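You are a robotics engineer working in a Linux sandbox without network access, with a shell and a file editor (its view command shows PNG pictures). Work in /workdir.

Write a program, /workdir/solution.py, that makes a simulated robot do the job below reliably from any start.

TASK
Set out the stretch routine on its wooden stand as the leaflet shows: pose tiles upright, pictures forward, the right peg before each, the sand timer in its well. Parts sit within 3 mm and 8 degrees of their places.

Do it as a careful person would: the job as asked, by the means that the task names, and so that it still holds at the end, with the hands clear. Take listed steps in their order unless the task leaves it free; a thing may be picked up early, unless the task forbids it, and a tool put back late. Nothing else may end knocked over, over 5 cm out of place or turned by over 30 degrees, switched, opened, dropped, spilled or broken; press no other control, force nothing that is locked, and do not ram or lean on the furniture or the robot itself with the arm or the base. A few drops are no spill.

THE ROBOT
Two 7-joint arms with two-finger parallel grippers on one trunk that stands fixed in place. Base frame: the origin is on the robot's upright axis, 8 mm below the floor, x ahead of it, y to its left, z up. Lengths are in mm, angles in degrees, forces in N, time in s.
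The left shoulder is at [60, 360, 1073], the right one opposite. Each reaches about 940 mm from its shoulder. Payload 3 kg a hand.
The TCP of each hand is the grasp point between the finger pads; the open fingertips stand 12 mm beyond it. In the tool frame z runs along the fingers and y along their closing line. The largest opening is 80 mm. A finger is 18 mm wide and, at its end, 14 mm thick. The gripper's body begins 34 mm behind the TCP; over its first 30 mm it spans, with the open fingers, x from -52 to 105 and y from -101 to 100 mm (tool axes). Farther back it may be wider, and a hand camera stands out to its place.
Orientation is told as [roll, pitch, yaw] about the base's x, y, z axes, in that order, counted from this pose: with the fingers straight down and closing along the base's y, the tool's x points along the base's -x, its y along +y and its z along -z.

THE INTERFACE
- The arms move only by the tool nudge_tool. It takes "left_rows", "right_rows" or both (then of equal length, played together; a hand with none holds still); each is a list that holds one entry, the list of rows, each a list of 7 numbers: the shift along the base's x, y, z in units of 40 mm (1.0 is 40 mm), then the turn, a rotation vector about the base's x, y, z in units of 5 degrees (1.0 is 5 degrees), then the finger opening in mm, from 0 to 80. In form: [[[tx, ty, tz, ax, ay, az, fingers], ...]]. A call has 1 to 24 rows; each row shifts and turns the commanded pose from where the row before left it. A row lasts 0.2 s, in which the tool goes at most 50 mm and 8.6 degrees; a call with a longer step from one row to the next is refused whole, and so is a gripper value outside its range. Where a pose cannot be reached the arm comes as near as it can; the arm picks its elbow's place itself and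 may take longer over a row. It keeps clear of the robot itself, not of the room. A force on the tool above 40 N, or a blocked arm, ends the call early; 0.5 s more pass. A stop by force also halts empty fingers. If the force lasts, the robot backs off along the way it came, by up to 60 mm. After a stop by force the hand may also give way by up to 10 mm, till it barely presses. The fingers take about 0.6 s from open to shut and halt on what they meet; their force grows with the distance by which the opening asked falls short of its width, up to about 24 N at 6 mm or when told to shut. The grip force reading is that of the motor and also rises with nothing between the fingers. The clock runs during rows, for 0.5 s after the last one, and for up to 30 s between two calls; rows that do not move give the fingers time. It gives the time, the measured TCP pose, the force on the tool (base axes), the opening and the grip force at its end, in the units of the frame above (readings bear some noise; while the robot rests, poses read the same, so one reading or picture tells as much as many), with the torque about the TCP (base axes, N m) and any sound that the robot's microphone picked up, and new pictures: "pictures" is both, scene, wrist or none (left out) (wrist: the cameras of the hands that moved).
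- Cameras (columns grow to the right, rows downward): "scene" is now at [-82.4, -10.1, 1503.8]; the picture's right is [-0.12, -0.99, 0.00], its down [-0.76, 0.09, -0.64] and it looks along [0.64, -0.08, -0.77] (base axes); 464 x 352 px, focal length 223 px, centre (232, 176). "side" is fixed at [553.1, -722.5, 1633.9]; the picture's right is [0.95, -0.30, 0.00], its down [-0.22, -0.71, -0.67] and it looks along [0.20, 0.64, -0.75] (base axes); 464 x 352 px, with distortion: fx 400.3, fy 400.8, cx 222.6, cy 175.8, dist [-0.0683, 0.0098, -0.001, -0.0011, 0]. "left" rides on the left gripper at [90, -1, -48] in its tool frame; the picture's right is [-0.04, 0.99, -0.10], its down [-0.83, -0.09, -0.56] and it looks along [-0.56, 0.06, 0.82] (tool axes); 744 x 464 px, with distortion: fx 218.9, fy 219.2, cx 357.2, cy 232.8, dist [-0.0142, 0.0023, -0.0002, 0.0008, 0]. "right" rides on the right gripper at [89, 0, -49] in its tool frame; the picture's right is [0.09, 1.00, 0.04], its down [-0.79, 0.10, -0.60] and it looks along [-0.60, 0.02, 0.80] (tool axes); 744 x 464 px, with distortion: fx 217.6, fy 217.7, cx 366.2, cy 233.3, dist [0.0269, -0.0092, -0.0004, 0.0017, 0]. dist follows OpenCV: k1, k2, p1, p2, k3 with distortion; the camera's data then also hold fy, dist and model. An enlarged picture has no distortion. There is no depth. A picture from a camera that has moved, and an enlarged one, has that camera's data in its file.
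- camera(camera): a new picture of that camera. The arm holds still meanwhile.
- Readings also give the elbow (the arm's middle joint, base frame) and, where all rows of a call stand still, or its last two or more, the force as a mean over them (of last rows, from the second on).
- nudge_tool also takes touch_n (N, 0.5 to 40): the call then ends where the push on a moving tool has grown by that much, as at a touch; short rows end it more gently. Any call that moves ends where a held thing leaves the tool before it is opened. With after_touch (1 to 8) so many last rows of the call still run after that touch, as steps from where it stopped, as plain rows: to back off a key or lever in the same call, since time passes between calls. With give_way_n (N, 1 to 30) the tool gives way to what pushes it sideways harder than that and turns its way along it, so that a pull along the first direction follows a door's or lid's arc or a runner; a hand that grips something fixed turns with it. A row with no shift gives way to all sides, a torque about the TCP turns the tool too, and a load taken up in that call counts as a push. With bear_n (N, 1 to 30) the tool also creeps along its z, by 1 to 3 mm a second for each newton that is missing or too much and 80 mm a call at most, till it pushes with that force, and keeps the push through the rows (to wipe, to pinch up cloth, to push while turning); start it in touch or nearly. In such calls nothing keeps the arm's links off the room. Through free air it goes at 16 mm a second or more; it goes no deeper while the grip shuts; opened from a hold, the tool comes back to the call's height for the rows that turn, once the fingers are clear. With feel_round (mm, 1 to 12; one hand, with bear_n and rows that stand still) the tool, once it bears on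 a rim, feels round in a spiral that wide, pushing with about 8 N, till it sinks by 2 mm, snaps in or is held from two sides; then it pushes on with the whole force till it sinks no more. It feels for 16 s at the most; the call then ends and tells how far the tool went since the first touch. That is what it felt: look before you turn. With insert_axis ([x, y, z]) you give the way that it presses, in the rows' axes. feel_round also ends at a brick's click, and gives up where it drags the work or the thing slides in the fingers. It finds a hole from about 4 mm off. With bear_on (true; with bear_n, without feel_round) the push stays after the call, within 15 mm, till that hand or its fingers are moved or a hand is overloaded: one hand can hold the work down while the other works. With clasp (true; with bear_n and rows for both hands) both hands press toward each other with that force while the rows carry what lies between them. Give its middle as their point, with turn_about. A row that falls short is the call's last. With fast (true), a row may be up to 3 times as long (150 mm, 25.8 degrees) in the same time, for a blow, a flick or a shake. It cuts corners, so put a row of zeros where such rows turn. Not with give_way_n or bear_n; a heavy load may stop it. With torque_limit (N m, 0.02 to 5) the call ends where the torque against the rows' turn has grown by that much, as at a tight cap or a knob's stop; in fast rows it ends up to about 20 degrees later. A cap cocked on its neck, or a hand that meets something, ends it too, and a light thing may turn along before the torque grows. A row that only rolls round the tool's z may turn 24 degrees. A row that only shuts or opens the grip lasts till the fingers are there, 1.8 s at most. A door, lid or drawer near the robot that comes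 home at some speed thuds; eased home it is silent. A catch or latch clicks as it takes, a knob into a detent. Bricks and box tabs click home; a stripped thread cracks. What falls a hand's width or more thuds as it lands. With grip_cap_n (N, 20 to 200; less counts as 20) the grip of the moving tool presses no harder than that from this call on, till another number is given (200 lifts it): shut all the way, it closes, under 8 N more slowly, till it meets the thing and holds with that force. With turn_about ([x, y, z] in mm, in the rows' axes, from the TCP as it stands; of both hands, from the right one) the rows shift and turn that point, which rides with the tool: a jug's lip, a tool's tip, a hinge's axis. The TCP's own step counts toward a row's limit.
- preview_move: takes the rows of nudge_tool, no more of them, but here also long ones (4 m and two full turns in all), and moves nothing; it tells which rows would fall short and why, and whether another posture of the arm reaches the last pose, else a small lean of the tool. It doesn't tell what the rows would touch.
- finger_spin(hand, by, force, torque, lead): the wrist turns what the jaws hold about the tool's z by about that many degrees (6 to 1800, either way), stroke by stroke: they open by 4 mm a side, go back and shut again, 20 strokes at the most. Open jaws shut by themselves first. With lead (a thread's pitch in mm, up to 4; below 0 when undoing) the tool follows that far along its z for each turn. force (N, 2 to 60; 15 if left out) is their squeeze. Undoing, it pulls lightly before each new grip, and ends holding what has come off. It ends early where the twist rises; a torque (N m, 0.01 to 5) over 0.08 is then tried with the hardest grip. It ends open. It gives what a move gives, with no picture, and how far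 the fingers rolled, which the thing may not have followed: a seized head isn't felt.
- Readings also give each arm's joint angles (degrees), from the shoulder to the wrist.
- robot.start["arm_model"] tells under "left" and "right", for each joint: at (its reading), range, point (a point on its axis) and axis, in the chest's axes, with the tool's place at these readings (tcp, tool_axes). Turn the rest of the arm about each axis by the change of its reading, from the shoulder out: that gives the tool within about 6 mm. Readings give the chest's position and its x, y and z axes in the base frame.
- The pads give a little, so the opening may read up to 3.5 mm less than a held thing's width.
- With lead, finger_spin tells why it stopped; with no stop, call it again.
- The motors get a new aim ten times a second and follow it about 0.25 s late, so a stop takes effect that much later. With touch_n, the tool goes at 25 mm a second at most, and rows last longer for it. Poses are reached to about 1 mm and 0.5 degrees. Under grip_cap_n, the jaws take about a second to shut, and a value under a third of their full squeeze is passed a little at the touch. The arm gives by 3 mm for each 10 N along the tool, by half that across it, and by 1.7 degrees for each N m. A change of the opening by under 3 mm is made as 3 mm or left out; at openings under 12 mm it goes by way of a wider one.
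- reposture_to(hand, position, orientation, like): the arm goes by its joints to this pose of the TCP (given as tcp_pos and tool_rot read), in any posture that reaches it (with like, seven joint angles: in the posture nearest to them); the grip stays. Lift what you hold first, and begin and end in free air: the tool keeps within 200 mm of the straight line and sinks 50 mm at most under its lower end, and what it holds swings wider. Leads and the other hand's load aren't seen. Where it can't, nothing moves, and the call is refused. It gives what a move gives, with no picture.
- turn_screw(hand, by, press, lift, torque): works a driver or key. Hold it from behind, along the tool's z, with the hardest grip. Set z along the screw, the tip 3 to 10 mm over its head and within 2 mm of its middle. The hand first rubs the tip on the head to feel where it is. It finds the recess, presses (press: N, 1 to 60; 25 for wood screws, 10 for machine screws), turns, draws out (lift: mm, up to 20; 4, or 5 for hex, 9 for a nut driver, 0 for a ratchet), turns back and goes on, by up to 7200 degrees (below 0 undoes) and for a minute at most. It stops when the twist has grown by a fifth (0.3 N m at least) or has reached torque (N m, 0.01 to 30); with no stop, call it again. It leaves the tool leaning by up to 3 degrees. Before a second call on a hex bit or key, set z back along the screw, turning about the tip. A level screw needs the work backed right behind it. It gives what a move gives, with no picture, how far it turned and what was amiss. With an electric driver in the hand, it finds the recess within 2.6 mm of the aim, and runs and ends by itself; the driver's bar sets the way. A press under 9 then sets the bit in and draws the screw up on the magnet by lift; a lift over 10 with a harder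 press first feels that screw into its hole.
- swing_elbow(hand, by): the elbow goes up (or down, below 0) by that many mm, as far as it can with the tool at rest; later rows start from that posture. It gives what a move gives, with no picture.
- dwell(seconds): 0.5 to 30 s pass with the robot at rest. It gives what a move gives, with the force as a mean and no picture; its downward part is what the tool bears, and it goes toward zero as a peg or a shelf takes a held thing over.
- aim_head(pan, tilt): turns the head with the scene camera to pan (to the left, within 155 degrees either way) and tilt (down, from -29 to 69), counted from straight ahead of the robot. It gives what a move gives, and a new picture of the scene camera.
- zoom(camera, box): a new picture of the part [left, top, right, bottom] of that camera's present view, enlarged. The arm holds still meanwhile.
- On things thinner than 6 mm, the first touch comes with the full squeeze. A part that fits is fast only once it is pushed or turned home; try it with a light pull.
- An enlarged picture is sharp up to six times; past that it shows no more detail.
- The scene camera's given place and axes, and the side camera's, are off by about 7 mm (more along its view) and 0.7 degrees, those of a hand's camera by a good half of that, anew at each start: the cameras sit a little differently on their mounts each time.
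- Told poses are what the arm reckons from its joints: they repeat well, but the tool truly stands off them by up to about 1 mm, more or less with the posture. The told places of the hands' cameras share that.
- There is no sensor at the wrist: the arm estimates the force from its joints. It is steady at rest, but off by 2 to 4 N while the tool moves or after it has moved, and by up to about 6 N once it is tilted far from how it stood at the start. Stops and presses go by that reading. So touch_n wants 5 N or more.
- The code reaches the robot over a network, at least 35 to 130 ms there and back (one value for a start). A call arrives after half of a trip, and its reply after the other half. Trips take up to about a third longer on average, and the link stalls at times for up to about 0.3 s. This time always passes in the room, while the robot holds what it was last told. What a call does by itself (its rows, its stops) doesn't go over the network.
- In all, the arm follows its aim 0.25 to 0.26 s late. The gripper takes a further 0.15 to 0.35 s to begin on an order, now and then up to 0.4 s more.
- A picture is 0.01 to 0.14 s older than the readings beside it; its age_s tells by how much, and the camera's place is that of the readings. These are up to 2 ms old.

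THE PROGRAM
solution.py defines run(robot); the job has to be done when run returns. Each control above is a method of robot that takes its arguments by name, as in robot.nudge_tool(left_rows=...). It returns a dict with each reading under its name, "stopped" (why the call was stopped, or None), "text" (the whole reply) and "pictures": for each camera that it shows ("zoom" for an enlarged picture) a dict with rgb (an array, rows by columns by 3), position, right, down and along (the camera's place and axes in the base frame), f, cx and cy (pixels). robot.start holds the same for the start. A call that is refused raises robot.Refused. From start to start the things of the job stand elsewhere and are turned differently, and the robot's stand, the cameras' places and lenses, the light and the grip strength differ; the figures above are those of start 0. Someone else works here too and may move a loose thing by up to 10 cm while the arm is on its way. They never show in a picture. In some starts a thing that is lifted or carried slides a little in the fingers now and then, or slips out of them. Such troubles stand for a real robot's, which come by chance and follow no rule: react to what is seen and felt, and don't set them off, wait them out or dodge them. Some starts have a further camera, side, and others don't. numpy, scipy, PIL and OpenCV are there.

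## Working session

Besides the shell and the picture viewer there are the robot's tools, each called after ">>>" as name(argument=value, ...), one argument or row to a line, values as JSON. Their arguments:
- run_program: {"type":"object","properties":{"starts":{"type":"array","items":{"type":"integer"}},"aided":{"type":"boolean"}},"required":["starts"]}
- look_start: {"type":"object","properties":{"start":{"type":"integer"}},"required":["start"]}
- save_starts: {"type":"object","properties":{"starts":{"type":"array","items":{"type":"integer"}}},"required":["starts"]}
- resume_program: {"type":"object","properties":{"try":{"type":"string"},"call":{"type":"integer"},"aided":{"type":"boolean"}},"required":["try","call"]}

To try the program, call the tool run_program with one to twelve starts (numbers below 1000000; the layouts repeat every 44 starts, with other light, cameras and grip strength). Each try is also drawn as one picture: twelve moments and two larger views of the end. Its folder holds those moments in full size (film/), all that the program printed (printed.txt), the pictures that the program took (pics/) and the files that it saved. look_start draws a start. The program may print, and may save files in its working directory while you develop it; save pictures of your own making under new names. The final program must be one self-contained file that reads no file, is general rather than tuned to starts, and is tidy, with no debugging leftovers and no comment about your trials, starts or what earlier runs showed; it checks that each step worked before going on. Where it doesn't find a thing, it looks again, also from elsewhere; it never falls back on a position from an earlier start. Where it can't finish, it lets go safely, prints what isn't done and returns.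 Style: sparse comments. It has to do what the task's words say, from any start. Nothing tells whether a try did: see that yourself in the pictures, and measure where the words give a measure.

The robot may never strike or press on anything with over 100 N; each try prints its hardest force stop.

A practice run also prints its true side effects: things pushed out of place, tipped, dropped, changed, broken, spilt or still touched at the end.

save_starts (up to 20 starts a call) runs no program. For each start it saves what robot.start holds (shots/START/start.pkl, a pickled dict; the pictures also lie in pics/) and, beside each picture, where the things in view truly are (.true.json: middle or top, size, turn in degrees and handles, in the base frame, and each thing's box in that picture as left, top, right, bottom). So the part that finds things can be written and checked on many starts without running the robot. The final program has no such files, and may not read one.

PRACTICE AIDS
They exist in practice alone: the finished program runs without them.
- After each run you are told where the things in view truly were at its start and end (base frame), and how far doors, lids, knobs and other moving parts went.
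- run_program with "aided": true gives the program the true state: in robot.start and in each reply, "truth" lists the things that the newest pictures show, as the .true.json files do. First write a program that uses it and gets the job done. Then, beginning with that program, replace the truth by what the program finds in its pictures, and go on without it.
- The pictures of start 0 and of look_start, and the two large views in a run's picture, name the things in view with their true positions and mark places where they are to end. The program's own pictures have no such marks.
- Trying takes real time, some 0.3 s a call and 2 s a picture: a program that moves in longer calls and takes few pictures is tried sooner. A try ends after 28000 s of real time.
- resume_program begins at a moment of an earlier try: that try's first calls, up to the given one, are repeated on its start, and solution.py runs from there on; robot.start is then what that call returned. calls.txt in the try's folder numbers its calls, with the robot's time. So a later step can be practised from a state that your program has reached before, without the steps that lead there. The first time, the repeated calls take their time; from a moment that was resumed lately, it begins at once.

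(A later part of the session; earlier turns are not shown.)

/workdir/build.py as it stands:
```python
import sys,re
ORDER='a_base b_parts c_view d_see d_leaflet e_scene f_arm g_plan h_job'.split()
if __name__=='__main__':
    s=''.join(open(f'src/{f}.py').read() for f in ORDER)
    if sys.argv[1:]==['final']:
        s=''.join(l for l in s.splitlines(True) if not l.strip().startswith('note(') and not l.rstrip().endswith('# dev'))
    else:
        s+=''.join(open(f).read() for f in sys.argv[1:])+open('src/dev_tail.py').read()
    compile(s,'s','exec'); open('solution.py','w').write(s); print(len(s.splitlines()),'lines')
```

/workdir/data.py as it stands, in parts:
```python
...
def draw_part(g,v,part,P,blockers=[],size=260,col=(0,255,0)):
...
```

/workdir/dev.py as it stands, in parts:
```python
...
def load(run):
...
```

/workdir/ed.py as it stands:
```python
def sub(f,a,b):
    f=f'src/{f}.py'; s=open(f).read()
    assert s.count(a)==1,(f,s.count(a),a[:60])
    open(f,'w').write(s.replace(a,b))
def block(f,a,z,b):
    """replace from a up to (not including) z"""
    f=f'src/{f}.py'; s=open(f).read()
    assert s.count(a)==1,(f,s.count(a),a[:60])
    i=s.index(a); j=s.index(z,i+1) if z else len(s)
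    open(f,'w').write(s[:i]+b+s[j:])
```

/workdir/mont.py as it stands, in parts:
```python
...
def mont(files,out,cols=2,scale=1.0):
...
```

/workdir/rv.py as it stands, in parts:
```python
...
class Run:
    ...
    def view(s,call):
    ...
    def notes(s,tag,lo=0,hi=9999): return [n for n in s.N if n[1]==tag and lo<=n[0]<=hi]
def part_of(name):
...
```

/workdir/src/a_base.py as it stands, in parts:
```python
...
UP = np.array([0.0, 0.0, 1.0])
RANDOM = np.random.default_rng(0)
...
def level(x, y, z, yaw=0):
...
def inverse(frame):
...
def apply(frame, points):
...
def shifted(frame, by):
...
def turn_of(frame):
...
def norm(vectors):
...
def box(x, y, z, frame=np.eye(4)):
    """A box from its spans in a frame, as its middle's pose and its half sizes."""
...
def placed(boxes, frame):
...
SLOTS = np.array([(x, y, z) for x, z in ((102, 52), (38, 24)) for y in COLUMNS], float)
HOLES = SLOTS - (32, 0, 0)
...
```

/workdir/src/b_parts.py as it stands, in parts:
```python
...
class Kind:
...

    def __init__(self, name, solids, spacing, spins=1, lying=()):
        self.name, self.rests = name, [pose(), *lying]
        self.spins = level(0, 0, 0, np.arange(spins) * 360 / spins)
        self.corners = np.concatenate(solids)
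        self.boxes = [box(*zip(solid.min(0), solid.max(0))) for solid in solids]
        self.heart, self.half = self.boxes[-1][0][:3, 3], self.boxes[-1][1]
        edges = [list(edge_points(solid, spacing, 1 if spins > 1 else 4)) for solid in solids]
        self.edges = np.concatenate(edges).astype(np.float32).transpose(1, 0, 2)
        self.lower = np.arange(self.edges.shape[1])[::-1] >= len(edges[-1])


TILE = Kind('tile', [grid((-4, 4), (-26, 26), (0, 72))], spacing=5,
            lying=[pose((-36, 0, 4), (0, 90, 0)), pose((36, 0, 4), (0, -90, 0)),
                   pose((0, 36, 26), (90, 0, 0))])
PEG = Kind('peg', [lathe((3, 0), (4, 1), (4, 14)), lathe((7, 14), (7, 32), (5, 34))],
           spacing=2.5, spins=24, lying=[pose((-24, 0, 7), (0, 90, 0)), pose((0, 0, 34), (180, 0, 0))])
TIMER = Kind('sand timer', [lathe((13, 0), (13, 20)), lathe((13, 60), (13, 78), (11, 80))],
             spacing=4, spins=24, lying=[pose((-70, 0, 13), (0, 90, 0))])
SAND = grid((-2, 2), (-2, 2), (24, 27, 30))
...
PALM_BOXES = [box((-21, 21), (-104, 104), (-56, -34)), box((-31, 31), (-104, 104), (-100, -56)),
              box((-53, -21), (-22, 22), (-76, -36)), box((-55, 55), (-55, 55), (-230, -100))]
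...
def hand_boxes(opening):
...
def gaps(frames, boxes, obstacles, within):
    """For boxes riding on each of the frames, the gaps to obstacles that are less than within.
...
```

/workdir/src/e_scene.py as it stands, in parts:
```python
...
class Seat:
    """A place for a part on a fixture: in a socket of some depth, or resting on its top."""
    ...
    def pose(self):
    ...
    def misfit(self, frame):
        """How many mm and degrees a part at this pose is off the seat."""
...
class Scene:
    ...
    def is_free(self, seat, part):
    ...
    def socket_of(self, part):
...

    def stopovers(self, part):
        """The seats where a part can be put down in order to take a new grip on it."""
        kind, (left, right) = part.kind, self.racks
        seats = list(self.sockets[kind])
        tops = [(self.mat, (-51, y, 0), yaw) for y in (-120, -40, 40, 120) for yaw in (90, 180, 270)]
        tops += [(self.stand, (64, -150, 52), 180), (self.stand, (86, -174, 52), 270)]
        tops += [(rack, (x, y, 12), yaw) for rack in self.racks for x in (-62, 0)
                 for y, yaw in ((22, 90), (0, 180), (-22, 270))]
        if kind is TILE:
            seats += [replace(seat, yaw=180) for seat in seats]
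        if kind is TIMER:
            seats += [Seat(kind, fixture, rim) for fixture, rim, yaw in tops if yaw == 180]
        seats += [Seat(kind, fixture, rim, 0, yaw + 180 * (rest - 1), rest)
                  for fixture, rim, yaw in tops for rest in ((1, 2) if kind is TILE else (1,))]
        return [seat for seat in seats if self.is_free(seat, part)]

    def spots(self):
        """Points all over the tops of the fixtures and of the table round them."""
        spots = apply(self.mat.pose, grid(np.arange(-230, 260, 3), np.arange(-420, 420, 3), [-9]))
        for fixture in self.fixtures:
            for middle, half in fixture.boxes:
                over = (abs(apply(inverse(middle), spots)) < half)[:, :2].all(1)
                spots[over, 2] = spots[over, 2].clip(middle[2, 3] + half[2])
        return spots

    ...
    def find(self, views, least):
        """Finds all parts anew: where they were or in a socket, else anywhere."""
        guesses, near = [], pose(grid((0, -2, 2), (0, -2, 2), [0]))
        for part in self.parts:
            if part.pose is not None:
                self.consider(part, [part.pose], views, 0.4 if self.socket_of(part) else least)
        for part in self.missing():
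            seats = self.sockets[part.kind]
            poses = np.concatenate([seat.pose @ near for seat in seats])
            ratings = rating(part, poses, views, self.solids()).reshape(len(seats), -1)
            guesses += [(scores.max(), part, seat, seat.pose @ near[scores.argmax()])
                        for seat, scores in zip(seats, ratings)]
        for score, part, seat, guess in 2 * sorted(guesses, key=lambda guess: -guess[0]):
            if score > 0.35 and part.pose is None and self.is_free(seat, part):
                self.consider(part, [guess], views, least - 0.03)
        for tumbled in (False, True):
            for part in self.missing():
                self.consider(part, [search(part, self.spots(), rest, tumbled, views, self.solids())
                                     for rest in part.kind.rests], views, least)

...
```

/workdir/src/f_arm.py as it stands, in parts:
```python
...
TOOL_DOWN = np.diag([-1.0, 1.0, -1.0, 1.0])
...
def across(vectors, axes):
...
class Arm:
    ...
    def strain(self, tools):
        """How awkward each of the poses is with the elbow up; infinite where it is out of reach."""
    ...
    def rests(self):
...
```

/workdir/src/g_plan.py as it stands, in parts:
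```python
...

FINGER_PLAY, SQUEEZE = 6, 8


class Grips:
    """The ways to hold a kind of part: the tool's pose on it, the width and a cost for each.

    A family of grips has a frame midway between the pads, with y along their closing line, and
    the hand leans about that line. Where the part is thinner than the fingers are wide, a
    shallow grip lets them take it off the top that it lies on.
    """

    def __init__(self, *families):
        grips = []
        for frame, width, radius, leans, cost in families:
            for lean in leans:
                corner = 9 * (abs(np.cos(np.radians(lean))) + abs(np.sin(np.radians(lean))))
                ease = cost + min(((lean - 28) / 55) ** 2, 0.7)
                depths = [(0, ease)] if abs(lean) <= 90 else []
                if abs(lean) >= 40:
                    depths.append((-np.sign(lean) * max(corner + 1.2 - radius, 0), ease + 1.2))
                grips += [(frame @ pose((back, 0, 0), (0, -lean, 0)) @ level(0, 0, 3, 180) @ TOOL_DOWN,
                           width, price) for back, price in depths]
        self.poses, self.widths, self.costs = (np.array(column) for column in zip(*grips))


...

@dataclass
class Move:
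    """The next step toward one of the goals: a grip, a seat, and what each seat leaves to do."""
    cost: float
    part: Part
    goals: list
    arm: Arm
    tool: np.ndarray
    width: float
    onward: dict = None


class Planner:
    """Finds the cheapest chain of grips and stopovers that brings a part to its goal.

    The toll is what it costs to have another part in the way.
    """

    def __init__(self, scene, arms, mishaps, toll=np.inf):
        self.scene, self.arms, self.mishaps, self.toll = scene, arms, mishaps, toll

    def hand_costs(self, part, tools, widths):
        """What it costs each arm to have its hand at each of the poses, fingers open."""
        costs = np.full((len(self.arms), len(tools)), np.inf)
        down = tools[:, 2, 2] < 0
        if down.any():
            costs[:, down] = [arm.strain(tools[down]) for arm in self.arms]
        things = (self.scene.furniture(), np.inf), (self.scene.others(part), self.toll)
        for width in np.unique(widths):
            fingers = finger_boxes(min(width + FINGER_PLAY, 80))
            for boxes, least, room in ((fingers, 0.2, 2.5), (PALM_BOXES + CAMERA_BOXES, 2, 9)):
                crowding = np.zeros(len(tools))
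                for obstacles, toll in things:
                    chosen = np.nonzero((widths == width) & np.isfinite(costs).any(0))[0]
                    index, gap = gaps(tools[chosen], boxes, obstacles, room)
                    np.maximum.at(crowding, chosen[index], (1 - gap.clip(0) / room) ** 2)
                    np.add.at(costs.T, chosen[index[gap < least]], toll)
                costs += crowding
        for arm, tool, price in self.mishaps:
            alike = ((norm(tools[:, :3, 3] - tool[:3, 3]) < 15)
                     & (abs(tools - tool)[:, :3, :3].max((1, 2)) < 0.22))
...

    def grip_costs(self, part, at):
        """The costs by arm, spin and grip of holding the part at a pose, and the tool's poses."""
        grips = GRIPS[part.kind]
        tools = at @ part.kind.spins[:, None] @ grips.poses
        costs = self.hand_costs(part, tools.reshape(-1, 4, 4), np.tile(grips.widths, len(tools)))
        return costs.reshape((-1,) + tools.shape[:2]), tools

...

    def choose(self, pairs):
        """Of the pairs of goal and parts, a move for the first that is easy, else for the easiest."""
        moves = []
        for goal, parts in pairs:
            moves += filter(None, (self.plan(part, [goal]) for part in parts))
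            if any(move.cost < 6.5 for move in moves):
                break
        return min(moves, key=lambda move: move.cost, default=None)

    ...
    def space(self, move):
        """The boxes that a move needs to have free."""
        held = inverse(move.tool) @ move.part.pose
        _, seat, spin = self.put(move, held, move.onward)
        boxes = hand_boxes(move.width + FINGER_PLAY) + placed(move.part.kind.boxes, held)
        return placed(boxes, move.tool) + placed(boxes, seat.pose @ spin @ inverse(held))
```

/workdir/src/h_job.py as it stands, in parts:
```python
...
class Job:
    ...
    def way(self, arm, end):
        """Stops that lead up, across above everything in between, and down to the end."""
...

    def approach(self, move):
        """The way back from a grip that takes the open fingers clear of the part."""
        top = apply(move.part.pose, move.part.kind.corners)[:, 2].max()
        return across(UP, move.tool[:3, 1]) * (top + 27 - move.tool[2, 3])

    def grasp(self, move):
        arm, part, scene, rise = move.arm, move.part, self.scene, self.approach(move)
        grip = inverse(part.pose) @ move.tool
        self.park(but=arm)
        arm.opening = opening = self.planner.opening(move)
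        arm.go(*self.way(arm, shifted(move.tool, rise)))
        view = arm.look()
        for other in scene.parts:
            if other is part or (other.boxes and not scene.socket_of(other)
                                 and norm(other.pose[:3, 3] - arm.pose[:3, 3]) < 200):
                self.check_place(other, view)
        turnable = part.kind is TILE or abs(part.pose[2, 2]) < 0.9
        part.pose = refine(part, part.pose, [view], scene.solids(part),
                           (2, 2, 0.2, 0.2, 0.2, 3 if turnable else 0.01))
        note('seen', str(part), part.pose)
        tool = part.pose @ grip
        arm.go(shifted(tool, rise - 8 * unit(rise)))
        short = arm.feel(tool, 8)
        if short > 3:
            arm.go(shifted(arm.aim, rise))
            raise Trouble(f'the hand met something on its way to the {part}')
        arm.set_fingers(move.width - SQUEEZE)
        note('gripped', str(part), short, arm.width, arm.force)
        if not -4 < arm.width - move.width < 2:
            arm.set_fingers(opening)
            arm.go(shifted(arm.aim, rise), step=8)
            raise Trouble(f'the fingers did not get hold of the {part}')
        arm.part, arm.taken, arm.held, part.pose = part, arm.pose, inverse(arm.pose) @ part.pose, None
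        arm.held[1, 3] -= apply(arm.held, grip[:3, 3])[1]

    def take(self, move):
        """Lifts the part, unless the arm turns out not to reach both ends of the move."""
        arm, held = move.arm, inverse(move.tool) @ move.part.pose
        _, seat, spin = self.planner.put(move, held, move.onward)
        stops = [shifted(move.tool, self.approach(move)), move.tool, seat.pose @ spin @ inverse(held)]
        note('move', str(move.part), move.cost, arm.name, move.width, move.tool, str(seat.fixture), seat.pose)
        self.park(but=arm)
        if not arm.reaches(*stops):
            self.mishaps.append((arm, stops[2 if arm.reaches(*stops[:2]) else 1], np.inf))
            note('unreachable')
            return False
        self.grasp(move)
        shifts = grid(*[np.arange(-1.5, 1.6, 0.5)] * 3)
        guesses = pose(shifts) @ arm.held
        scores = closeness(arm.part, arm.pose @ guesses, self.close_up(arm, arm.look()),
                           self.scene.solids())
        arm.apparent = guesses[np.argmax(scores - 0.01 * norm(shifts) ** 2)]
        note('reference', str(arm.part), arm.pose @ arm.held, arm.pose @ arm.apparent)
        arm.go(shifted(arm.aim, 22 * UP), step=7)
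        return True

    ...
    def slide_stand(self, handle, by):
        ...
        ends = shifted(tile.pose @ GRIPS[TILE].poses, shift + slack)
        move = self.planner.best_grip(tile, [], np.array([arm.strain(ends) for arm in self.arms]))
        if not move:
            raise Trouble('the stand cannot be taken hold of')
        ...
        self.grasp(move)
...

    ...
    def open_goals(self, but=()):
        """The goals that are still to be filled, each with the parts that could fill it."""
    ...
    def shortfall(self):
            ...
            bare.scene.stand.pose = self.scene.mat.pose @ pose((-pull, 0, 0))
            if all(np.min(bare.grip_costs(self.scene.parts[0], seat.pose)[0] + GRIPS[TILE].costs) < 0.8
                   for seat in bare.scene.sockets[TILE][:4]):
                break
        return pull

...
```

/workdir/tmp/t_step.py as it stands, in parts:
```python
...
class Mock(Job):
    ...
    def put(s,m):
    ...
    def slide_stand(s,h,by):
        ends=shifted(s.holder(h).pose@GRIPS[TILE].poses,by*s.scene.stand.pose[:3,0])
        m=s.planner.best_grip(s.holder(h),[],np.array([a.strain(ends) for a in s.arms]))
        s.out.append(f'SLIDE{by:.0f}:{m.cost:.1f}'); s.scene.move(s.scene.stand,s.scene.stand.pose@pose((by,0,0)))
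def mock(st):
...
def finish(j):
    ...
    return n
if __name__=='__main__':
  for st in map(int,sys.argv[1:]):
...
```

View /workdir/tmp/a.png

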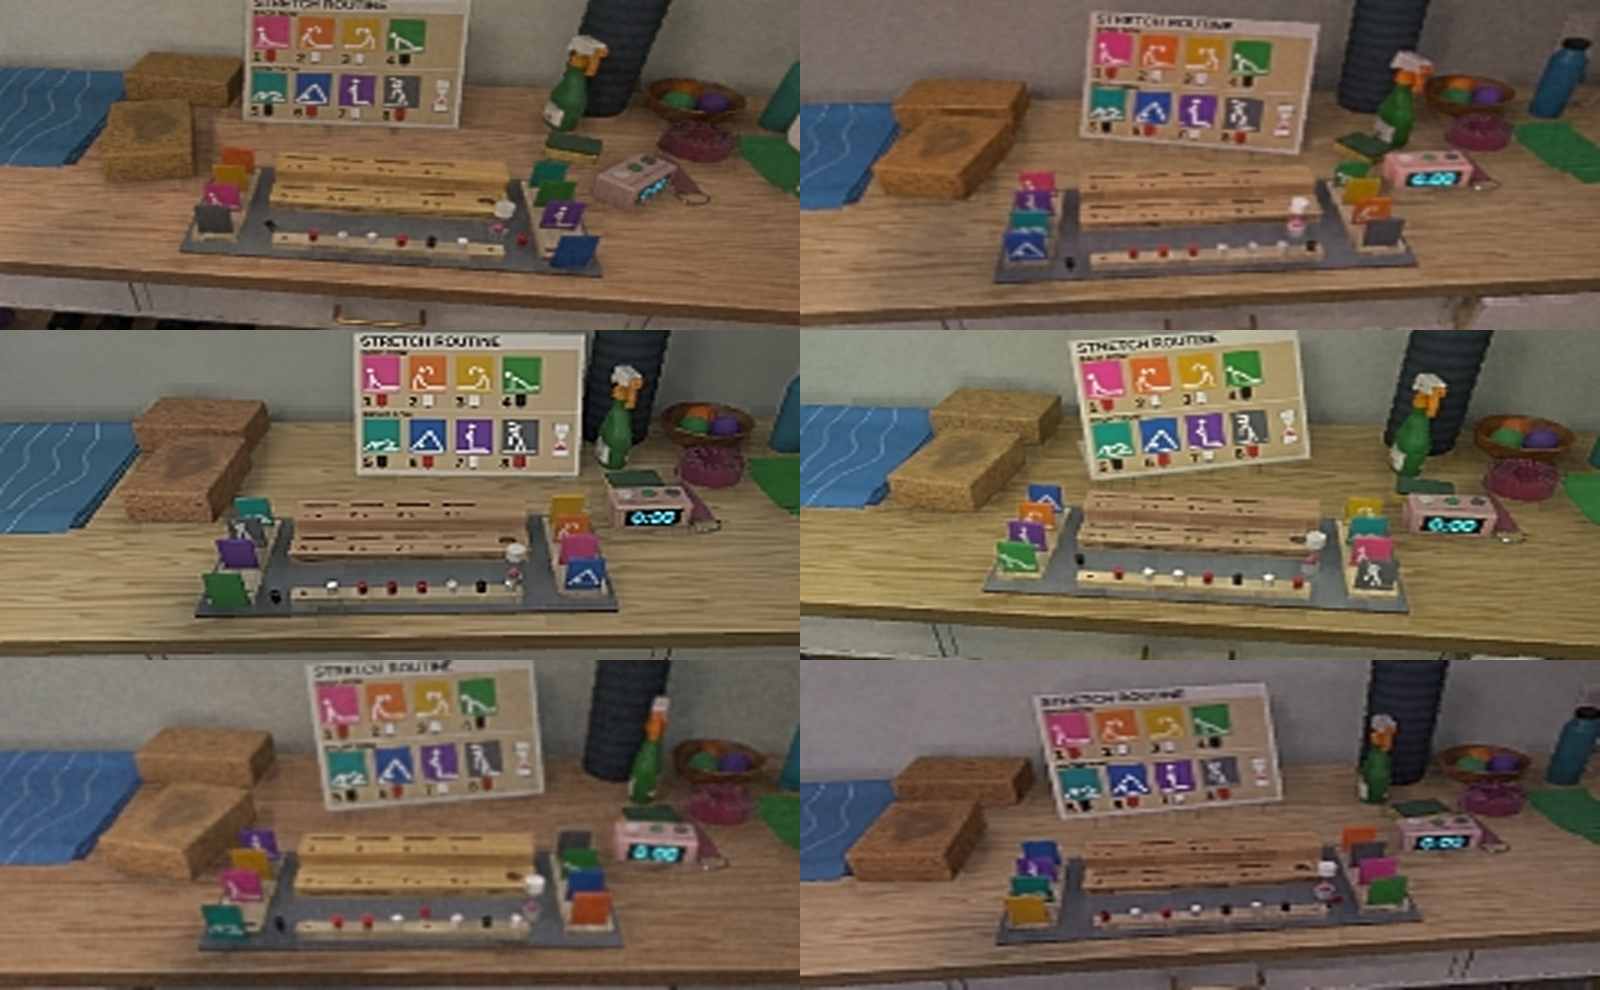

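```bash
cd /workdir && cat > tmp/drops.py <<'EOF'
import sys; sys.path.insert(0,'.'); sys.path.insert(0,'tmp')
import t_plan,t_step
from t_step import *
import mujoco
def quat(P): return ' '.join(map(str,np.roll(Rotation.from_matrix(P[:3,:3]).as_quat(),1)))
def vec(v): return ' '.join(str(x/1000) for x in v)
def geom(b): return f'<geom type="box" pos="{vec(b[0][:3,3])}" quat="{quat(b[0])}" size="{vec(b[1])}"/>'
def holed(x,y,z,holes,F):
    """block with rectangular pockets (cx,cy,hx,hy,depth)"""
    d=max(h[4] for h in holes); out=[box(x,y,(z[0],z[1]-d),F)]
    xs=sorted({*x,*[h[0]+s*h[2] for h in holes for s in(-1,1)]})
    for a,b in zip(xs,xs[1:]):
        hs=sorted([h for h in holes if abs((a+b)/2-h[0])<h[2]],key=lambda h:h[1]); lo=y[0]
        for h in hs: out.append(box((a,b),(lo,h[1]-h[3]),(z[1]-d,z[1]),F)); lo=h[1]+h[3]
        out.append(box((a,b),(lo,y[1]),(z[1]-d,z[1]),F))
    return out
def world(sc):
    M=sc.mat.pose; B=[box((-205,600),(-900,900),(-60,-7),M),box((-135,135),(-300,300),(-40,0),M),box((20,260),(330,480),(-7,70),M),box((70,140),(-440,-320),(-7,50),M)]
    H=lambda k,i:[(*SLOTS[j,:2],4.6,26.6,16) for j in i]+[(*HOLES[j,:2],4.6,4.6,14) for j in i]
    B+=holed((-10,54),(-185,185),(0,24),H(0,range(4,8))+[(22,-152,14,14,16)],sc.stand.pose)+holed((54,118),(-185,185),(0,52),H(0,range(4)),sc.stand.pose)
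    for r in sc.racks: B+=holed((-110,110),(-35,35),(0,12),[(x,0,5,27,9) for x in(-93,-31,31,93)],r.pose)
    B+=holed((-13,13),(-164.5,164.5),(0,18),[(0,y,4.6,4.6,15) for y in range(-147,148,42)],sc.strip.pose)
    G={'tile':'<geom type="box" pos="0 0 .036" size=".004 .026 .036"/>','peg':'<geom type="cylinder" pos="0 0 .007" size=".004 .007" density="2000"/><geom type="cylinder" pos="0 0 .024" size=".007 .01" density="1500"/>',
       'sand timer':'<geom type="cylinder" pos="0 0 .04" size=".013 .04"/>'}
    bodies=''.join(f'<body pos="{vec(p.pose[:3,3])}" quat="{quat(p.pose)}"><freejoint/>{G[p.kind.name]}</body>' for p in sc.parts)
    return mujoco.MjModel.from_xml_string(f'<mujoco><option timestep="0.001" cone="elliptic"><flag multiccd="enable"/></option><default><geom solref="0.005 0.6" solimp=".95 .99 .001" friction="0.8 0.002 0.0002" condim="6" density="700"/></default><worldbody>{"".join(map(geom,B))}{bodies}</worldbody></mujoco>')
def drop(sc,part,vel,rng):
    m=world(sc); d=mujoco.MjData(m); i=sc.parts.index(part); d.qvel[6*i:6*i+6]=np.r_[vel/1000,rng.normal(0,1,3)]
    mujoco.mj_step(m,d,1500); out=[]
    for p,q in zip(sc.parts,d.qpos.reshape(-1,7)):
        P=pose(q[:3]*1000,Rotation.from_quat(np.roll(q[3:],-1)).as_rotvec(degrees=True))
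        for s in sc.sockets[p.kind]:
            for f in pose(turn=[(0,0,0),(0,0,180)]):
                if (s.misfit(P@f)<(5,14)).all(): P=s.pose@f
        out.append(P if p is part or norm(apply(P,p.kind.heart)-apply(p.pose,p.kind.heart))>9 else p.pose)
    return out
if __name__=='__main__':
  for st in map(int,sys.argv[1:]):
    j=mock(st); rng=np.random.default_rng(st); cases=[]; put=j.put
    def put2(m):
        sc=j.scene; held=inverse(m.tool)@m.part.pose; c,seat,spin=j.planner.put(m,held,m.onward); arm=m.arm; at=m.part.pose
        m.part.pose=None; arm.part,arm.held,arm.aim,arm.opening,arm.width=m.part,held,shifted(m.tool,22*UP),m.width,m.width
        path=np.array(arm.path(j.way(arm,shifted(seat.pose@spin@inverse(held),(seat.depth+20)*UP))[:2]))
        dist=norm(path[:,:3,3]-m.tool[:3,3]); want=rng.uniform(35,120) if rng.random()<.75 else rng.uniform(30,dist.max())
        k=min(np.argmax(dist>=min(want,dist.max())),len(path)-2)
        m.part.pose=path[k]@held; arm.part=None
        cases.append((st,sc.parts.index(m.part),sc.stand.pose,drop(sc,m.part,(path[k+1]-path[k])[:3,3]/.2,rng)))
        m.part.pose=at; put(m)
    j.put=put2; finish(j); pickle.dump(cases,open(f'tmp/drop{st}.pkl','wb')); print(st,len(cases),flush=True)
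EOF
time (OMP_NUM_THREADS=1 python tmp/drops.py 0 1 2 3 4 5 6 7 8 9 > tmp/o1 2>&1 & OMP_NUM_THREADS=1 python tmp/drops.py 10 11 12 13 14 15 16 17 18 19 > tmp/o2 2>&1; wait); tail -n 3 tmp/o1 tmp/o2
```

```text
==> tmp/o1 <==
7 21
8 20
9 18

==> tmp/o2 <==
17 18
18 30
19 17
real	2m18.104s
user	4m25.802s
sys	0m0.144s
```

```bash
cd /workdir && cat > tmp/t_rec.py <<'EOF'
import sys; sys.path.insert(0,'.'); sys.path.insert(0,'tmp')
from t_step import *
from multiprocessing import Pool
CASES=[c for s in range(20) for c in pickle.load(open(f'tmp/drop{s}.pkl','rb'))]
def load_case(n):
    st,i,stand,poses=CASES[n]; j=mock(st); j.scene.stand.pose=stand
    for p,P in zip(j.scene.parts,poses): p.pose=P
    return j,j.scene.parts[i]
def one(n):
    j,p=load_case(n); L=inverse(j.scene.mat.pose)@p.pose; h=apply(L,p.kind.heart)
    desc=f'{n} s{CASES[n][0]} {p.kind.name} at {h.round()} X{apply(p.pose,p.kind.heart)[0]:.0f} up {L[2,:3].round(1)}'
    if h[2]<-30: return p.kind.name,'floor',desc,0
    if j.scene.socket_of(p): return p.kind.name,'socket',desc,0
    t=time.time(); finish(j)
    return p.kind.name,'open' if j.open_goals() else 'ok',desc+' '+' '.join(o for o in j.out if o.startswith(p.colour[:3]+p.kind.name[0].upper()))[-80:]+f' open {len(j.open_goals())}',time.time()-t
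if __name__=='__main__':
    ids=eval(sys.argv[1]) if len(sys.argv)>1 else range(len(CASES))
    with Pool(2) as P: res=P.map(one,ids,1)
    import collections; print(sorted(collections.Counter(r[:2] for r in res).items()),'max t',max(r[3] for r in res))
    pickle.dump(dict(zip(ids,res)),open('tmp/rec.pkl','wb'))
    for r in sorted(res):
        if r[1]=='open' and 'v' in sys.argv: print(r[2])
EOF
time OMP_NUM_THREADS=1 timeout 570 python tmp/t_rec.py 'range(0,len(CASES),4)' v
```

```text
[(('peg', 'ok'), 22), (('peg', 'open'), 7), (('peg', 'socket'), 11), (('sand timer', 'ok'), 4), (('sand timer', 'socket'), 2), (('tile', 'ok'), 26), (('tile', 'open'), 14), (('tile', 'socket'), 16)] max t 20.156111240386963
112 s5 peg at [-28. 118.   7.] X726 up [-0.8  0.6  0. ] bPr30>4:1.0 open 1
140 s6 peg at [-51. 173.   7.] X732 up [-0.1 -1.   0. ]  open 1
256 s12 peg at [ 23. -12.  34.] X830 up [-0.9  0.3  0.3] bPr30>4:1.0 open 2
296 s14 peg at [65.  0. 76.] X740 up [-0.  0.  1.] wPl30>3:1.0 open 1
32 s1 peg at [-151.  187.    1.] X537 up [ 1.  -0.2 -0.1] bPr30>4:1.0 open 1
332 s16 peg at [-38. 106.   7.] X635 up [-0.8  0.6  0. ] wPl30>2:1.0 wPr30>3:1.1 open 1
372 s18 peg at [50. 92. 59.] X863 up [-0.8  0.6  0. ] rPl30>1:1.0 rPl30>6:1.0 open 2
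108 s5 tile at [-66. 140.  15.] X688 up [-1.  -0.2 -0.1] greTr18>rac1:10.9 greTr15>8:5.1 open 1
172 s8 tile at [ 62. 214.  37.] X905 up [ 0.8 -0.1  0.6]  open 1
184 s9 tile at [ 141. -233.    8.] X771 up [-1.   0.1 -0.2]  open 1
24 s1 tile at [ 48. 197.  30.] X736 up [-0.4 -0.9  0.1] greTr20>8:1.7 open 1
252 s12 tile at [-43. 310.   9.] X754 up [-1.   0.  -0.3]  open 1
264 s13 tile at [  -6. -151.   28.] X797 up [-1. -0.  0.]  open 3
292 s14 tile at [ 54. 273.  45.] X746 up [ 0.7 -0.6  0.4]  open 2
312 s15 tile at [  -8. -192.   33.] X752 up [-0.2  1.   0.2]  open 1
328 s16 tile at [  50. -219.   36.] X700 up [-0.5 -0.9  0. ]  open 1
340 s17 tile at [ -26. -157.   21.] X706 up [ 0.9 -0.1 -0.4] pinTl39>sta2:9.5 pinTl70>rac0:4.2 pinTl20>1:1.6 open 1
384 s18 tile at [ 83. 259.  16.] X878 up [ 1. -0.  0.]  open 1
388 s19 tile at [  40. -213.   26.] X702 up [ 0.4  0.9 -0. ]  open 1
44 s2 tile at [  49. -145.   52.] X797 up [ 0.7 -0.  -0.7] greTr20>8:1.7 open 2
88 s4 tile at [-12. -74.  27.] X751 up [ 0.8  0.5 -0.3]  open 2
real	2m29.871s
user	4m55.450s
sys	0m0.160s
```

```bash
cd /workdir && cat > tmp/e3.py <<'EOF'
import sys; sys.path.insert(0,'.')
from ed import *
block('g_plan','class Grips:','class Planner:','''@dataclass
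class Grips:
    """Ways to hold a part: the tool's pose on it, the width and a cost for each."""
    poses: np.ndarray
    widths: np.ndarray
    costs: np.ndarray

    def __getitem__(self, index):
        return Grips(self.poses[index], self.widths[index], self.costs[index])


def leaning(lean):
    """From a frame midway between the pads, with y along their closing line, to the tool."""
    return pose(turn=np.multiply.outer(lean, (0, -1, 0))) @ level(0, 0, 3, 180) @ TOOL_DOWN


def usual_grips(*families):
    """Where a part is thinner than the fingers are wide, shallow grips take it off a top."""
    grips = []
    for frame, width, radius, leans, cost in families:
        for lean in sorted({*leans, *np.negative(leans)}):
            corner = 9 * (abs(np.cos(np.radians(lean))) + abs(np.sin(np.radians(lean))))
            ease = cost + min(((lean - 28) / 55) ** 2, 0.7)
            depths = [(0, ease)] if abs(lean) <= 90 else []
            if abs(lean) >= 40 and radius < 20:
                depths.append((-np.sign(lean) * max(corner + 1.2 - radius, 0), ease + 1.2))
            grips += [(frame @ pose((back, 0, 0)) @ leaning(lean), width, price)
                      for back, price in depths]
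    return Grips(*map(np.array, zip(*grips)))


def random_grips(kind, count=15000):
    """Grips all over a part, for one that lies where the usual ones do not fit."""
    grips = []
    for height, turn, width, spread in PINCHES[kind]:
        shares = RANDOM.uniform(-1, 1, (count, 3)) * (1, 0, 1)
        spins, leans = RANDOM.uniform(0, 360, (2, count))
        poses = (level(0, 0, height, spins * (kind is not TILE)) @ pose(turn=turn)
                 @ pose(shares * spread) @ leaning(leans))
        costs = 2.5 + np.sum(shares ** 4, 1)
        costs[gaps(poses, PALM_BOXES, kind.boxes, within=4)[0]] = np.inf
        grips.append((poses, np.full(count, width), costs))
    return Grips(*map(np.concatenate, zip(*grips)))


GRIPS = {
    TILE: usual_grips(*[(level(0, 0, 0, yaw) @ frame, *rest) for yaw in (0, 180) for frame, *rest in (
        (pose((0, 0, 47)), 52, 4, (0, 10, 20, 30, 40, 48, 60), 0),
        (pose((0, 0, 53)), 52, 4, (0, 10, 20, 30, 39, 48, 60), 0.3),
        (pose((0, 0, 58)), 52, 4, (0, 10, 20, 30, 40, 48, 60, 75), 0.6),
        (pose((0, 0, 65)), 52, 4, (0, 10, 20, 30, 39, 48, 60), 1.5),
        (pose((0, 0, 38)), 52, 4, (60, 75, 90, 110, 130), 0.3),
        (pose((0, 0, 52), (0, 0, 90)), 8, 26, (0,), 1.5),
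        (pose((0, 0, 60), (0, 0, 90)), 8, 26, (30, 60, 90), 2),
        (pose((0, 0, 36), (90, 0, 0)), 72, 4, (60, 90, 120), 1.5))]),
    PEG: usual_grips((pose((0, 0, 25)), 14, 7, (0, 10, 20, 30, 38), 0),
                     (pose((0, 0, 29)), 14, 7, (0, 10, 20, 30, 38, 45, 55, 65, 75, 90), 0.1),
                     (pose((0, 0, 24)), 14, 7, (90, 110, 130), 0.2),
                     (pose((0, 0, 17), (90, 0, 0)), 34, 7, (60, 90, 120), 1.5)),
    TIMER: usual_grips((pose((0, 0, 68)), 26, 13, (0, 15, 30, 45, 60, 75, 90, 120), 0))}
PINCHES = {TILE: [(36, (0, 0, 0), 52, (10, 0, 36)), (36, (90, 0, 0), 72, (10, 0, 26)),
                  (36, (0, 0, 90), 8, (28, 0, 38))],
           PEG: [(24, (0, 0, 0), 14, (7, 0, 12)), (17, (90, 0, 0), 34, (7, 0, 7))],
           TIMER: [(height, (0, 0, 0), 26, (7, 0, 12)) for height in (10, 70)]}


@dataclass
class Move:
    """The next step toward one of the goals: a grip, and what is left to do from each seat."""
    cost: float
    part: Part
    arm: Arm
    tool: np.ndarray
    held: np.ndarray
    width: float
    goals: list = None
    onward: dict = None


''')
block('g_plan','    def grip_costs(self','    def choose(self','''    def grip_costs(self, part, places, grips):
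        """The costs of holding the part, by arm, place, spin and grip, and the tool's poses."""
        tools = np.array(places)[:, None, None] @ part.kind.spins[:, None] @ grips.poses
        costs = self.hand_costs(part, tools.reshape(-1, 4, 4), np.resize(grips.widths, tools.size // 16))
        return costs.reshape((-1,) + tools.shape[:3]), tools

    def best_grip(self, part, later):
        """The cheapest move with a usual grip, given what each arm's grips will cost later."""
        grips = GRIPS[part.kind]
        costs, tools = self.grip_costs(part, [part.pose], grips)
        costs = costs[:, 0] + later[:, None] + grips.costs + 1
        arm, spin, grip = np.unravel_index(costs.argmin(), costs.shape)
        return Move(costs.min(), part, self.arms[arm], tools[0, spin, grip], inverse(grips.poses[grip]),
                    grips.widths[grip])

    def rescue_grip(self, part, onward):
        """The cheapest move with any grip; it may be a little askew, as the pads align the part."""
        grips = random_grips(part.kind)
        askew = RANDOM.uniform(-ASKEW, ASKEW, (len(grips.costs), 3)) * (1, 0, 1)
        tools = part.pose @ grips.poses @ pose(turn=askew)
        costs = self.hand_costs(part, tools, grips.widths) + grips.costs + norm(askew) / 10 + 1
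        fit = np.nonzero(np.isfinite(costs).any(0) & (abs(tools[:, 2, 1]) < 0.8))[0]
        for share in (0.3, 0.6, 1):
            before = shifted(tools[fit], share * approach(part, tools[fit]))
            fit = fit[np.isfinite(self.hand_costs(part, before, grips.widths[fit])).any(0)]
        fit = fit[np.argsort(costs.min(0)[fit])[:60]]
        if not len(fit):
            return None
        later = self.grip_costs(part, [seat.pose for seat in onward], grips[fit])[0].min(2)
        costs = costs[:, fit] + (later + np.array([*onward.values()])[:, None]).min(1)
        arm, best = np.unravel_index(costs.argmin(), costs.shape)
        grip = grips[fit[best]]
        return Move(costs.min(), part, self.arms[arm], tools[fit[best]], inverse(grip.poses), grip.widths)

    def onward(self, part, goals, stopovers):
        """What the rest of the way costs with each arm's grips, and from each useful seat."""
        seats, grips = goals + [seat for seat in stopovers if seat not in goals], GRIPS[part.kind]
        there = self.grip_costs(part, [seat.pose for seat in seats], grips)[0].min(2)
        tolls = np.array([0.1 if seat.depth else 1.2 if seat.rest in (1, 2) else 3 for seat in seats])
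        rest = np.where(np.arange(len(seats)) < len(goals), tolls - 0.1, np.inf)
        for _ in range(6):
            later = (there + rest[:, None]).min(1)
            rest = np.minimum(rest, (there + later[:, None] + grips.costs + 1).min((0, 2)) + tolls)
        return later, {seat: cost for seat, cost in zip(seats, rest) if np.isfinite(cost)}

    def plan(self, part, goals):
        """Tries a direct move, then stopovers, then any grip, till a move is good enough."""
        goals = [goal for goal in goals if np.isfinite(self.toll) or self.scene.is_free(goal, part)]
        if not goals:
            return None
        for choice, enough in enumerate((2.3, 6.5, 12)):
            later, onward = self.onward(part, goals, self.scene.stopovers(part, choice))
            move = self.best_grip(part, later)
            if move.cost < enough:
                break
        else:
            if not self.scene.socket_of(part) and (rescue := self.rescue_grip(part, onward)):
                move = min(move, rescue, key=lambda move: move.cost)
        return replace(move, goals=goals, onward=onward) if np.isfinite(move.cost) else None

''')
sub('g_plan','FINGER_PLAY, SQUEEZE = 6, 8','FINGER_PLAY, SQUEEZE, ASKEW = 6, 8, 8')
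sub('g_plan','class Planner:','''def approach(part, tools):
    """The way back from a grip that takes the open fingers clear of the part."""
    way = across(UP, tools[..., :3, 1])
    top = (apply(part.pose, part.kind.corners) @ way.T).max(0)
    return way * (top + 27 - np.sum(tools[..., :3, 3] * way, -1))[..., None]


class Planner:''')
sub('g_plan','if any(move.cost < 6.5 for move in moves):','if any(move.cost < (7.5 if move.part.pose[2, 2] > 0.9 else 16) for move in moves):')
sub('g_plan','''        held = inverse(move.tool) @ move.part.pose
        _, seat, spin = self.put(move, held, move.onward)
        boxes = hand_boxes(move.width + FINGER_PLAY) + placed(move.part.kind.boxes, held)
        return placed(boxes, move.tool) + placed(boxes, seat.pose @ spin @ inverse(held))''','''        _, seat, spin = self.put(move, move.held, move.onward)
        boxes = hand_boxes(move.width + FINGER_PLAY)
        return (placed(boxes, move.tool) + placed(boxes, seat.pose @ spin @ inverse(move.held))
                + placed(move.part.kind.boxes, seat.pose))''')
block('e_scene','    def stopovers(self','    def spots(self','''    def stopovers(self, part, choice=2):
        """The seats where a part can be put down to grip it anew: none, the sockets, or all."""
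        kind, seats = part.kind, []
        if choice > 0:
            seats += [replace(seat, yaw=yaw) for seat in self.sockets[kind]
                      for yaw in ((0, 180) if kind is TILE else (0,))]
        if choice > 1:
            tops = [(self.mat, (-51, y, 0)) for y in (-120, -40, 40, 120)]
            tops += [(rack, (x, 0, 12)) for rack in self.racks for x in (-62, 0)]
            tops += [(self.stand, (86, -150, 52))]
            seats += [Seat(kind, fixture, rim, 0, yaw, rest) for fixture, rim in tops
                      for rest in kind.steady for yaw in range(0, 360, 45 if rest in (1, 2) else 90)]
        return [seat for seat in seats if self.is_free(seat, part)]

''')
sub('b_parts','def __init__(self, name, solids, spacing, spins=1, lying=()):\n        self.name, self.rests = name, [pose(), *lying]','def __init__(self, name, solids, spacing, spins=1, lying=(), steady=()):\n        self.name, self.rests, self.steady = name, [pose(), *lying], steady')
sub('b_parts','''pose((0, 36, 26), (90, 0, 0))])''','''pose((0, 36, 26), (90, 0, 0)), pose((0, -36, 26), (-90, 0, 0)),
                   pose((0, 0, 72), (180, 0, 0))], steady=range(6))''')
sub('b_parts','''pose((0, 0, 34), (180, 0, 0))])''','''pose((0, 0, 34), (180, 0, 0))],
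           steady=[1])''')
sub('b_parts','''lying=[pose((-70, 0, 13), (0, 90, 0))])''','''lying=[pose((-40, 0, 13), (0, 90, 0))], steady=[0, 1])''')
sub('e_scene','for rest in part.kind.rests], views','for rest in part.kind.rests[:4]], views')
# job
block('h_job','    def approach(self','    def grasp(self','')
sub('h_job','self.scene, self.approach(move)','self.scene, approach(move.part, move.tool)')
sub('h_job','''        arm.part, arm.taken, arm.held, part.pose = part, arm.pose, inverse(arm.pose) @ part.pose, None
        arm.held[1, 3] -= apply(arm.held, grip[:3, 3])[1]''','''        off = inverse(arm.pose) @ tool
        arm.held = pose(off[:3, 3] * (1, 0, 1), turn_of(off) * (0, 1, 0)) @ move.held
        arm.part, arm.taken, part.pose = part, arm.pose, None''')
sub('h_job','''        arm, held = move.arm, inverse(move.tool) @ move.part.pose
        _, seat, spin = self.planner.put(move, held, move.onward)
        stops = [shifted(move.tool, self.approach(move)), move.tool, seat.pose @ spin @ inverse(held)]''','''        arm, (_, seat, spin) = move.arm, self.planner.put(move, move.held, move.onward)
        stops = [shifted(move.tool, approach(move.part, move.tool)), move.tool,
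                 seat.pose @ spin @ inverse(move.held)]''')
sub('h_job','''best_grip(tile, [], np.array([arm.strain(ends) for arm in self.arms]))
        if not move:''','''best_grip(tile, np.array([arm.strain(ends) for arm in self.arms]))
        if np.isinf(move.cost):''')
sub('h_job','''            if all(np.min(bare.grip_costs(self.scene.parts[0], seat.pose)[0] + GRIPS[TILE].costs) < 0.8
                   for seat in bare.scene.sockets[TILE][:4]):
                break''','''            slots = [seat.pose for seat in bare.scene.sockets[TILE][:4]]
            costs = bare.grip_costs(self.scene.parts[0], slots, GRIPS[TILE])[0] + GRIPS[TILE].costs
            if costs.min((0, 2, 3)).max() < 0.5:
                break''')
EOF
python tmp/e3.py; sed -i 's/inverse(m.tool)@m.part.pose/m.held/; s/best_grip(s.holder(h),\[\],/best_grip(s.holder(h),/' tmp/t_step.py tmp/drops.py; OMP_NUM_THREADS=1 python tmp/t_step.py 0 13 18
```

```text
0 3 20 pinTl20>1:2.0 oraTl30>sta0:5.9 oraTr10>2:3.4 yelTl0>sta0:3.9 yelTr40>3:2.3 greTr20>4:3.0 teaTr10>5:1.6 bluTr20>6:3.0 purTr20>7:2.9 greTl40>8:2.8 rPl30>1:1.1 wPl30>2:1.1 wPr30>3:1.1 bPr30>4:1.1 bPl30>5:1.1 rPl30>6:1.1 wPl0>rac1:8.4 wPl25>7:3.6 rPr20>8:1.6 whiSr30>1:1.0 
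13 2 26 purTl20>7:1.9 SLIDE-20:1.0 pinTl20>1:1.0 oraTr0>rac0:3.8 oraTl40>2:2.3 yelTl10>rac0:4.2 yelTl30>3:3.0 greTr10>rac0:3.8 greTl40>4:2.3 teaTl20>5:1.0 bluTr10>rac0:3.8 bluTl40>6:2.5 greTr30>rac0:4.2 greTl40>8:2.7 rPl30>1:1.1 wPl30>2:1.1 wPl30>3:1.1 bPl30>4:1.1 bPl5>rac1:12.0 bPl25>str0:4.8 bPl30>5:1.2 rPl30>6:1.1 wPl30>7:1.1 rPl20>8:1.5 whiSr30>1:1.0 SLIDE20:2.3 
18 10 30 purTl20>7:2.1 whiSr30>1:1.0 SLIDE-36:1.0 pinTr0>mat0:6.3 pinTl20>1:1.2 yelTl30>3:2.4 greTr10>rac0:4.3 greTl48>4:3.0 teaTl20>5:1.0 greTr20>rac0:6.1 greTr20>8:3.5 oraTr39>rac0:6.6 oraTr10>rac0:4.0 oraTl48>2:2.7 rPl30>1:1.1 wPl30>2:1.1 wPl30>3:1.1 bPr30>4:1.6 bPl30>5:1.1 rPl30>6:1.1 wPr20>rac1:14.3 wPr0>rac1:9.3 wPr25>str0:4.5 wPl30>7:1.1 rPl38>8:1.2 pinTl40>sta0:2.6 bluTl20>rac0:4.3 pinTl40>1:2.6 bluTl20>6:2.9 SLIDE36:2.3 
```

```bash
cd /workdir && cat > tmp/e4.py <<'EOF'
import sys; sys.path.insert(0,'.')
from ed import *
sub('g_plan','(0, 10, 20, 30, 39, 48, 60), 0.3)','(0, 10, 20, 30, 39, 48, 60), 0.15)')
sub('g_plan','(0, 10, 20, 30, 40, 48, 60, 75), 0.6)','(0, 10, 20, 30, 40, 48, 60, 75), 0.3)')
sub('g_plan','(0, 10, 20, 30, 39, 48, 60), 1.5)','(0, 10, 20, 30, 39, 48, 60), 0.7)')
sub('h_job','costs.min((0, 2, 3)).max() < 0.5','costs.min((0, 2, 3)).max() < 0.7')
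sub('g_plan','enumerate((2.3, 6.5, 12))','enumerate((2.3, 5.5, 12))')
EOF
python tmp/e4.py; time OMP_NUM_THREADS=1 timeout 570 python tmp/t_rec.py 'range(0,len(CASES),4)' v
```

```text
[(('peg', 'ok'), 28), (('peg', 'open'), 1), (('peg', 'socket'), 11), (('sand timer', 'ok'), 4), (('sand timer', 'socket'), 2), (('tile', 'ok'), 37), (('tile', 'open'), 3), (('tile', 'socket'), 16)] max t 25.329784631729126
256 s12 peg at [ 23. -12.  34.] X830 up [-0.9  0.3  0.3] bPr30>4:1.1 open 2
172 s8 tile at [ 62. 214.  37.] X905 up [ 0.8 -0.1  0.6]  open 1
184 s9 tile at [ 141. -233.    8.] X771 up [-1.   0.1 -0.2]  open 1
384 s18 tile at [ 83. 259.  16.] X878 up [ 1. -0.  0.]  open 1
real	1m43.106s
user	3m9.004s
sys	0m4.028s
```

```bash
cd /workdir && cat > tmp/t14.py <<'EOF'
import sys; sys.path.insert(0,'.')
from rv import *
ims=[]
for a in sys.argv[1:]:
    run,c=a.split(':'); c=int(c); R=Run(run)
    ref=R.notes('reference',0,c)[-1]; p=part_of(ref[2]); v0=R.view(ref[0]); A=inverse(v0.tool)@ref[4]; v=R.view(c)
    ims+=[draw_part(globals(),v0,p,ref[4],[],400),draw_part(globals(),v,p,v.tool@A,[],400),draw_part(globals(),v,p,R.notes('hold',c,c)[0][3],[],400)]
mont(ims,'tmp/a.png',3)
EOF
OMP_NUM_THREADS=1 python tmp/t14.py 013_start8:255 013_start18:227 013_start13:513 && (OMP_NUM_THREADS=1 nohup python tmp/t_rec.py 'range(len(CASES))' v > tmp/o1 2>&1 &)
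```

```text
(no output)
```

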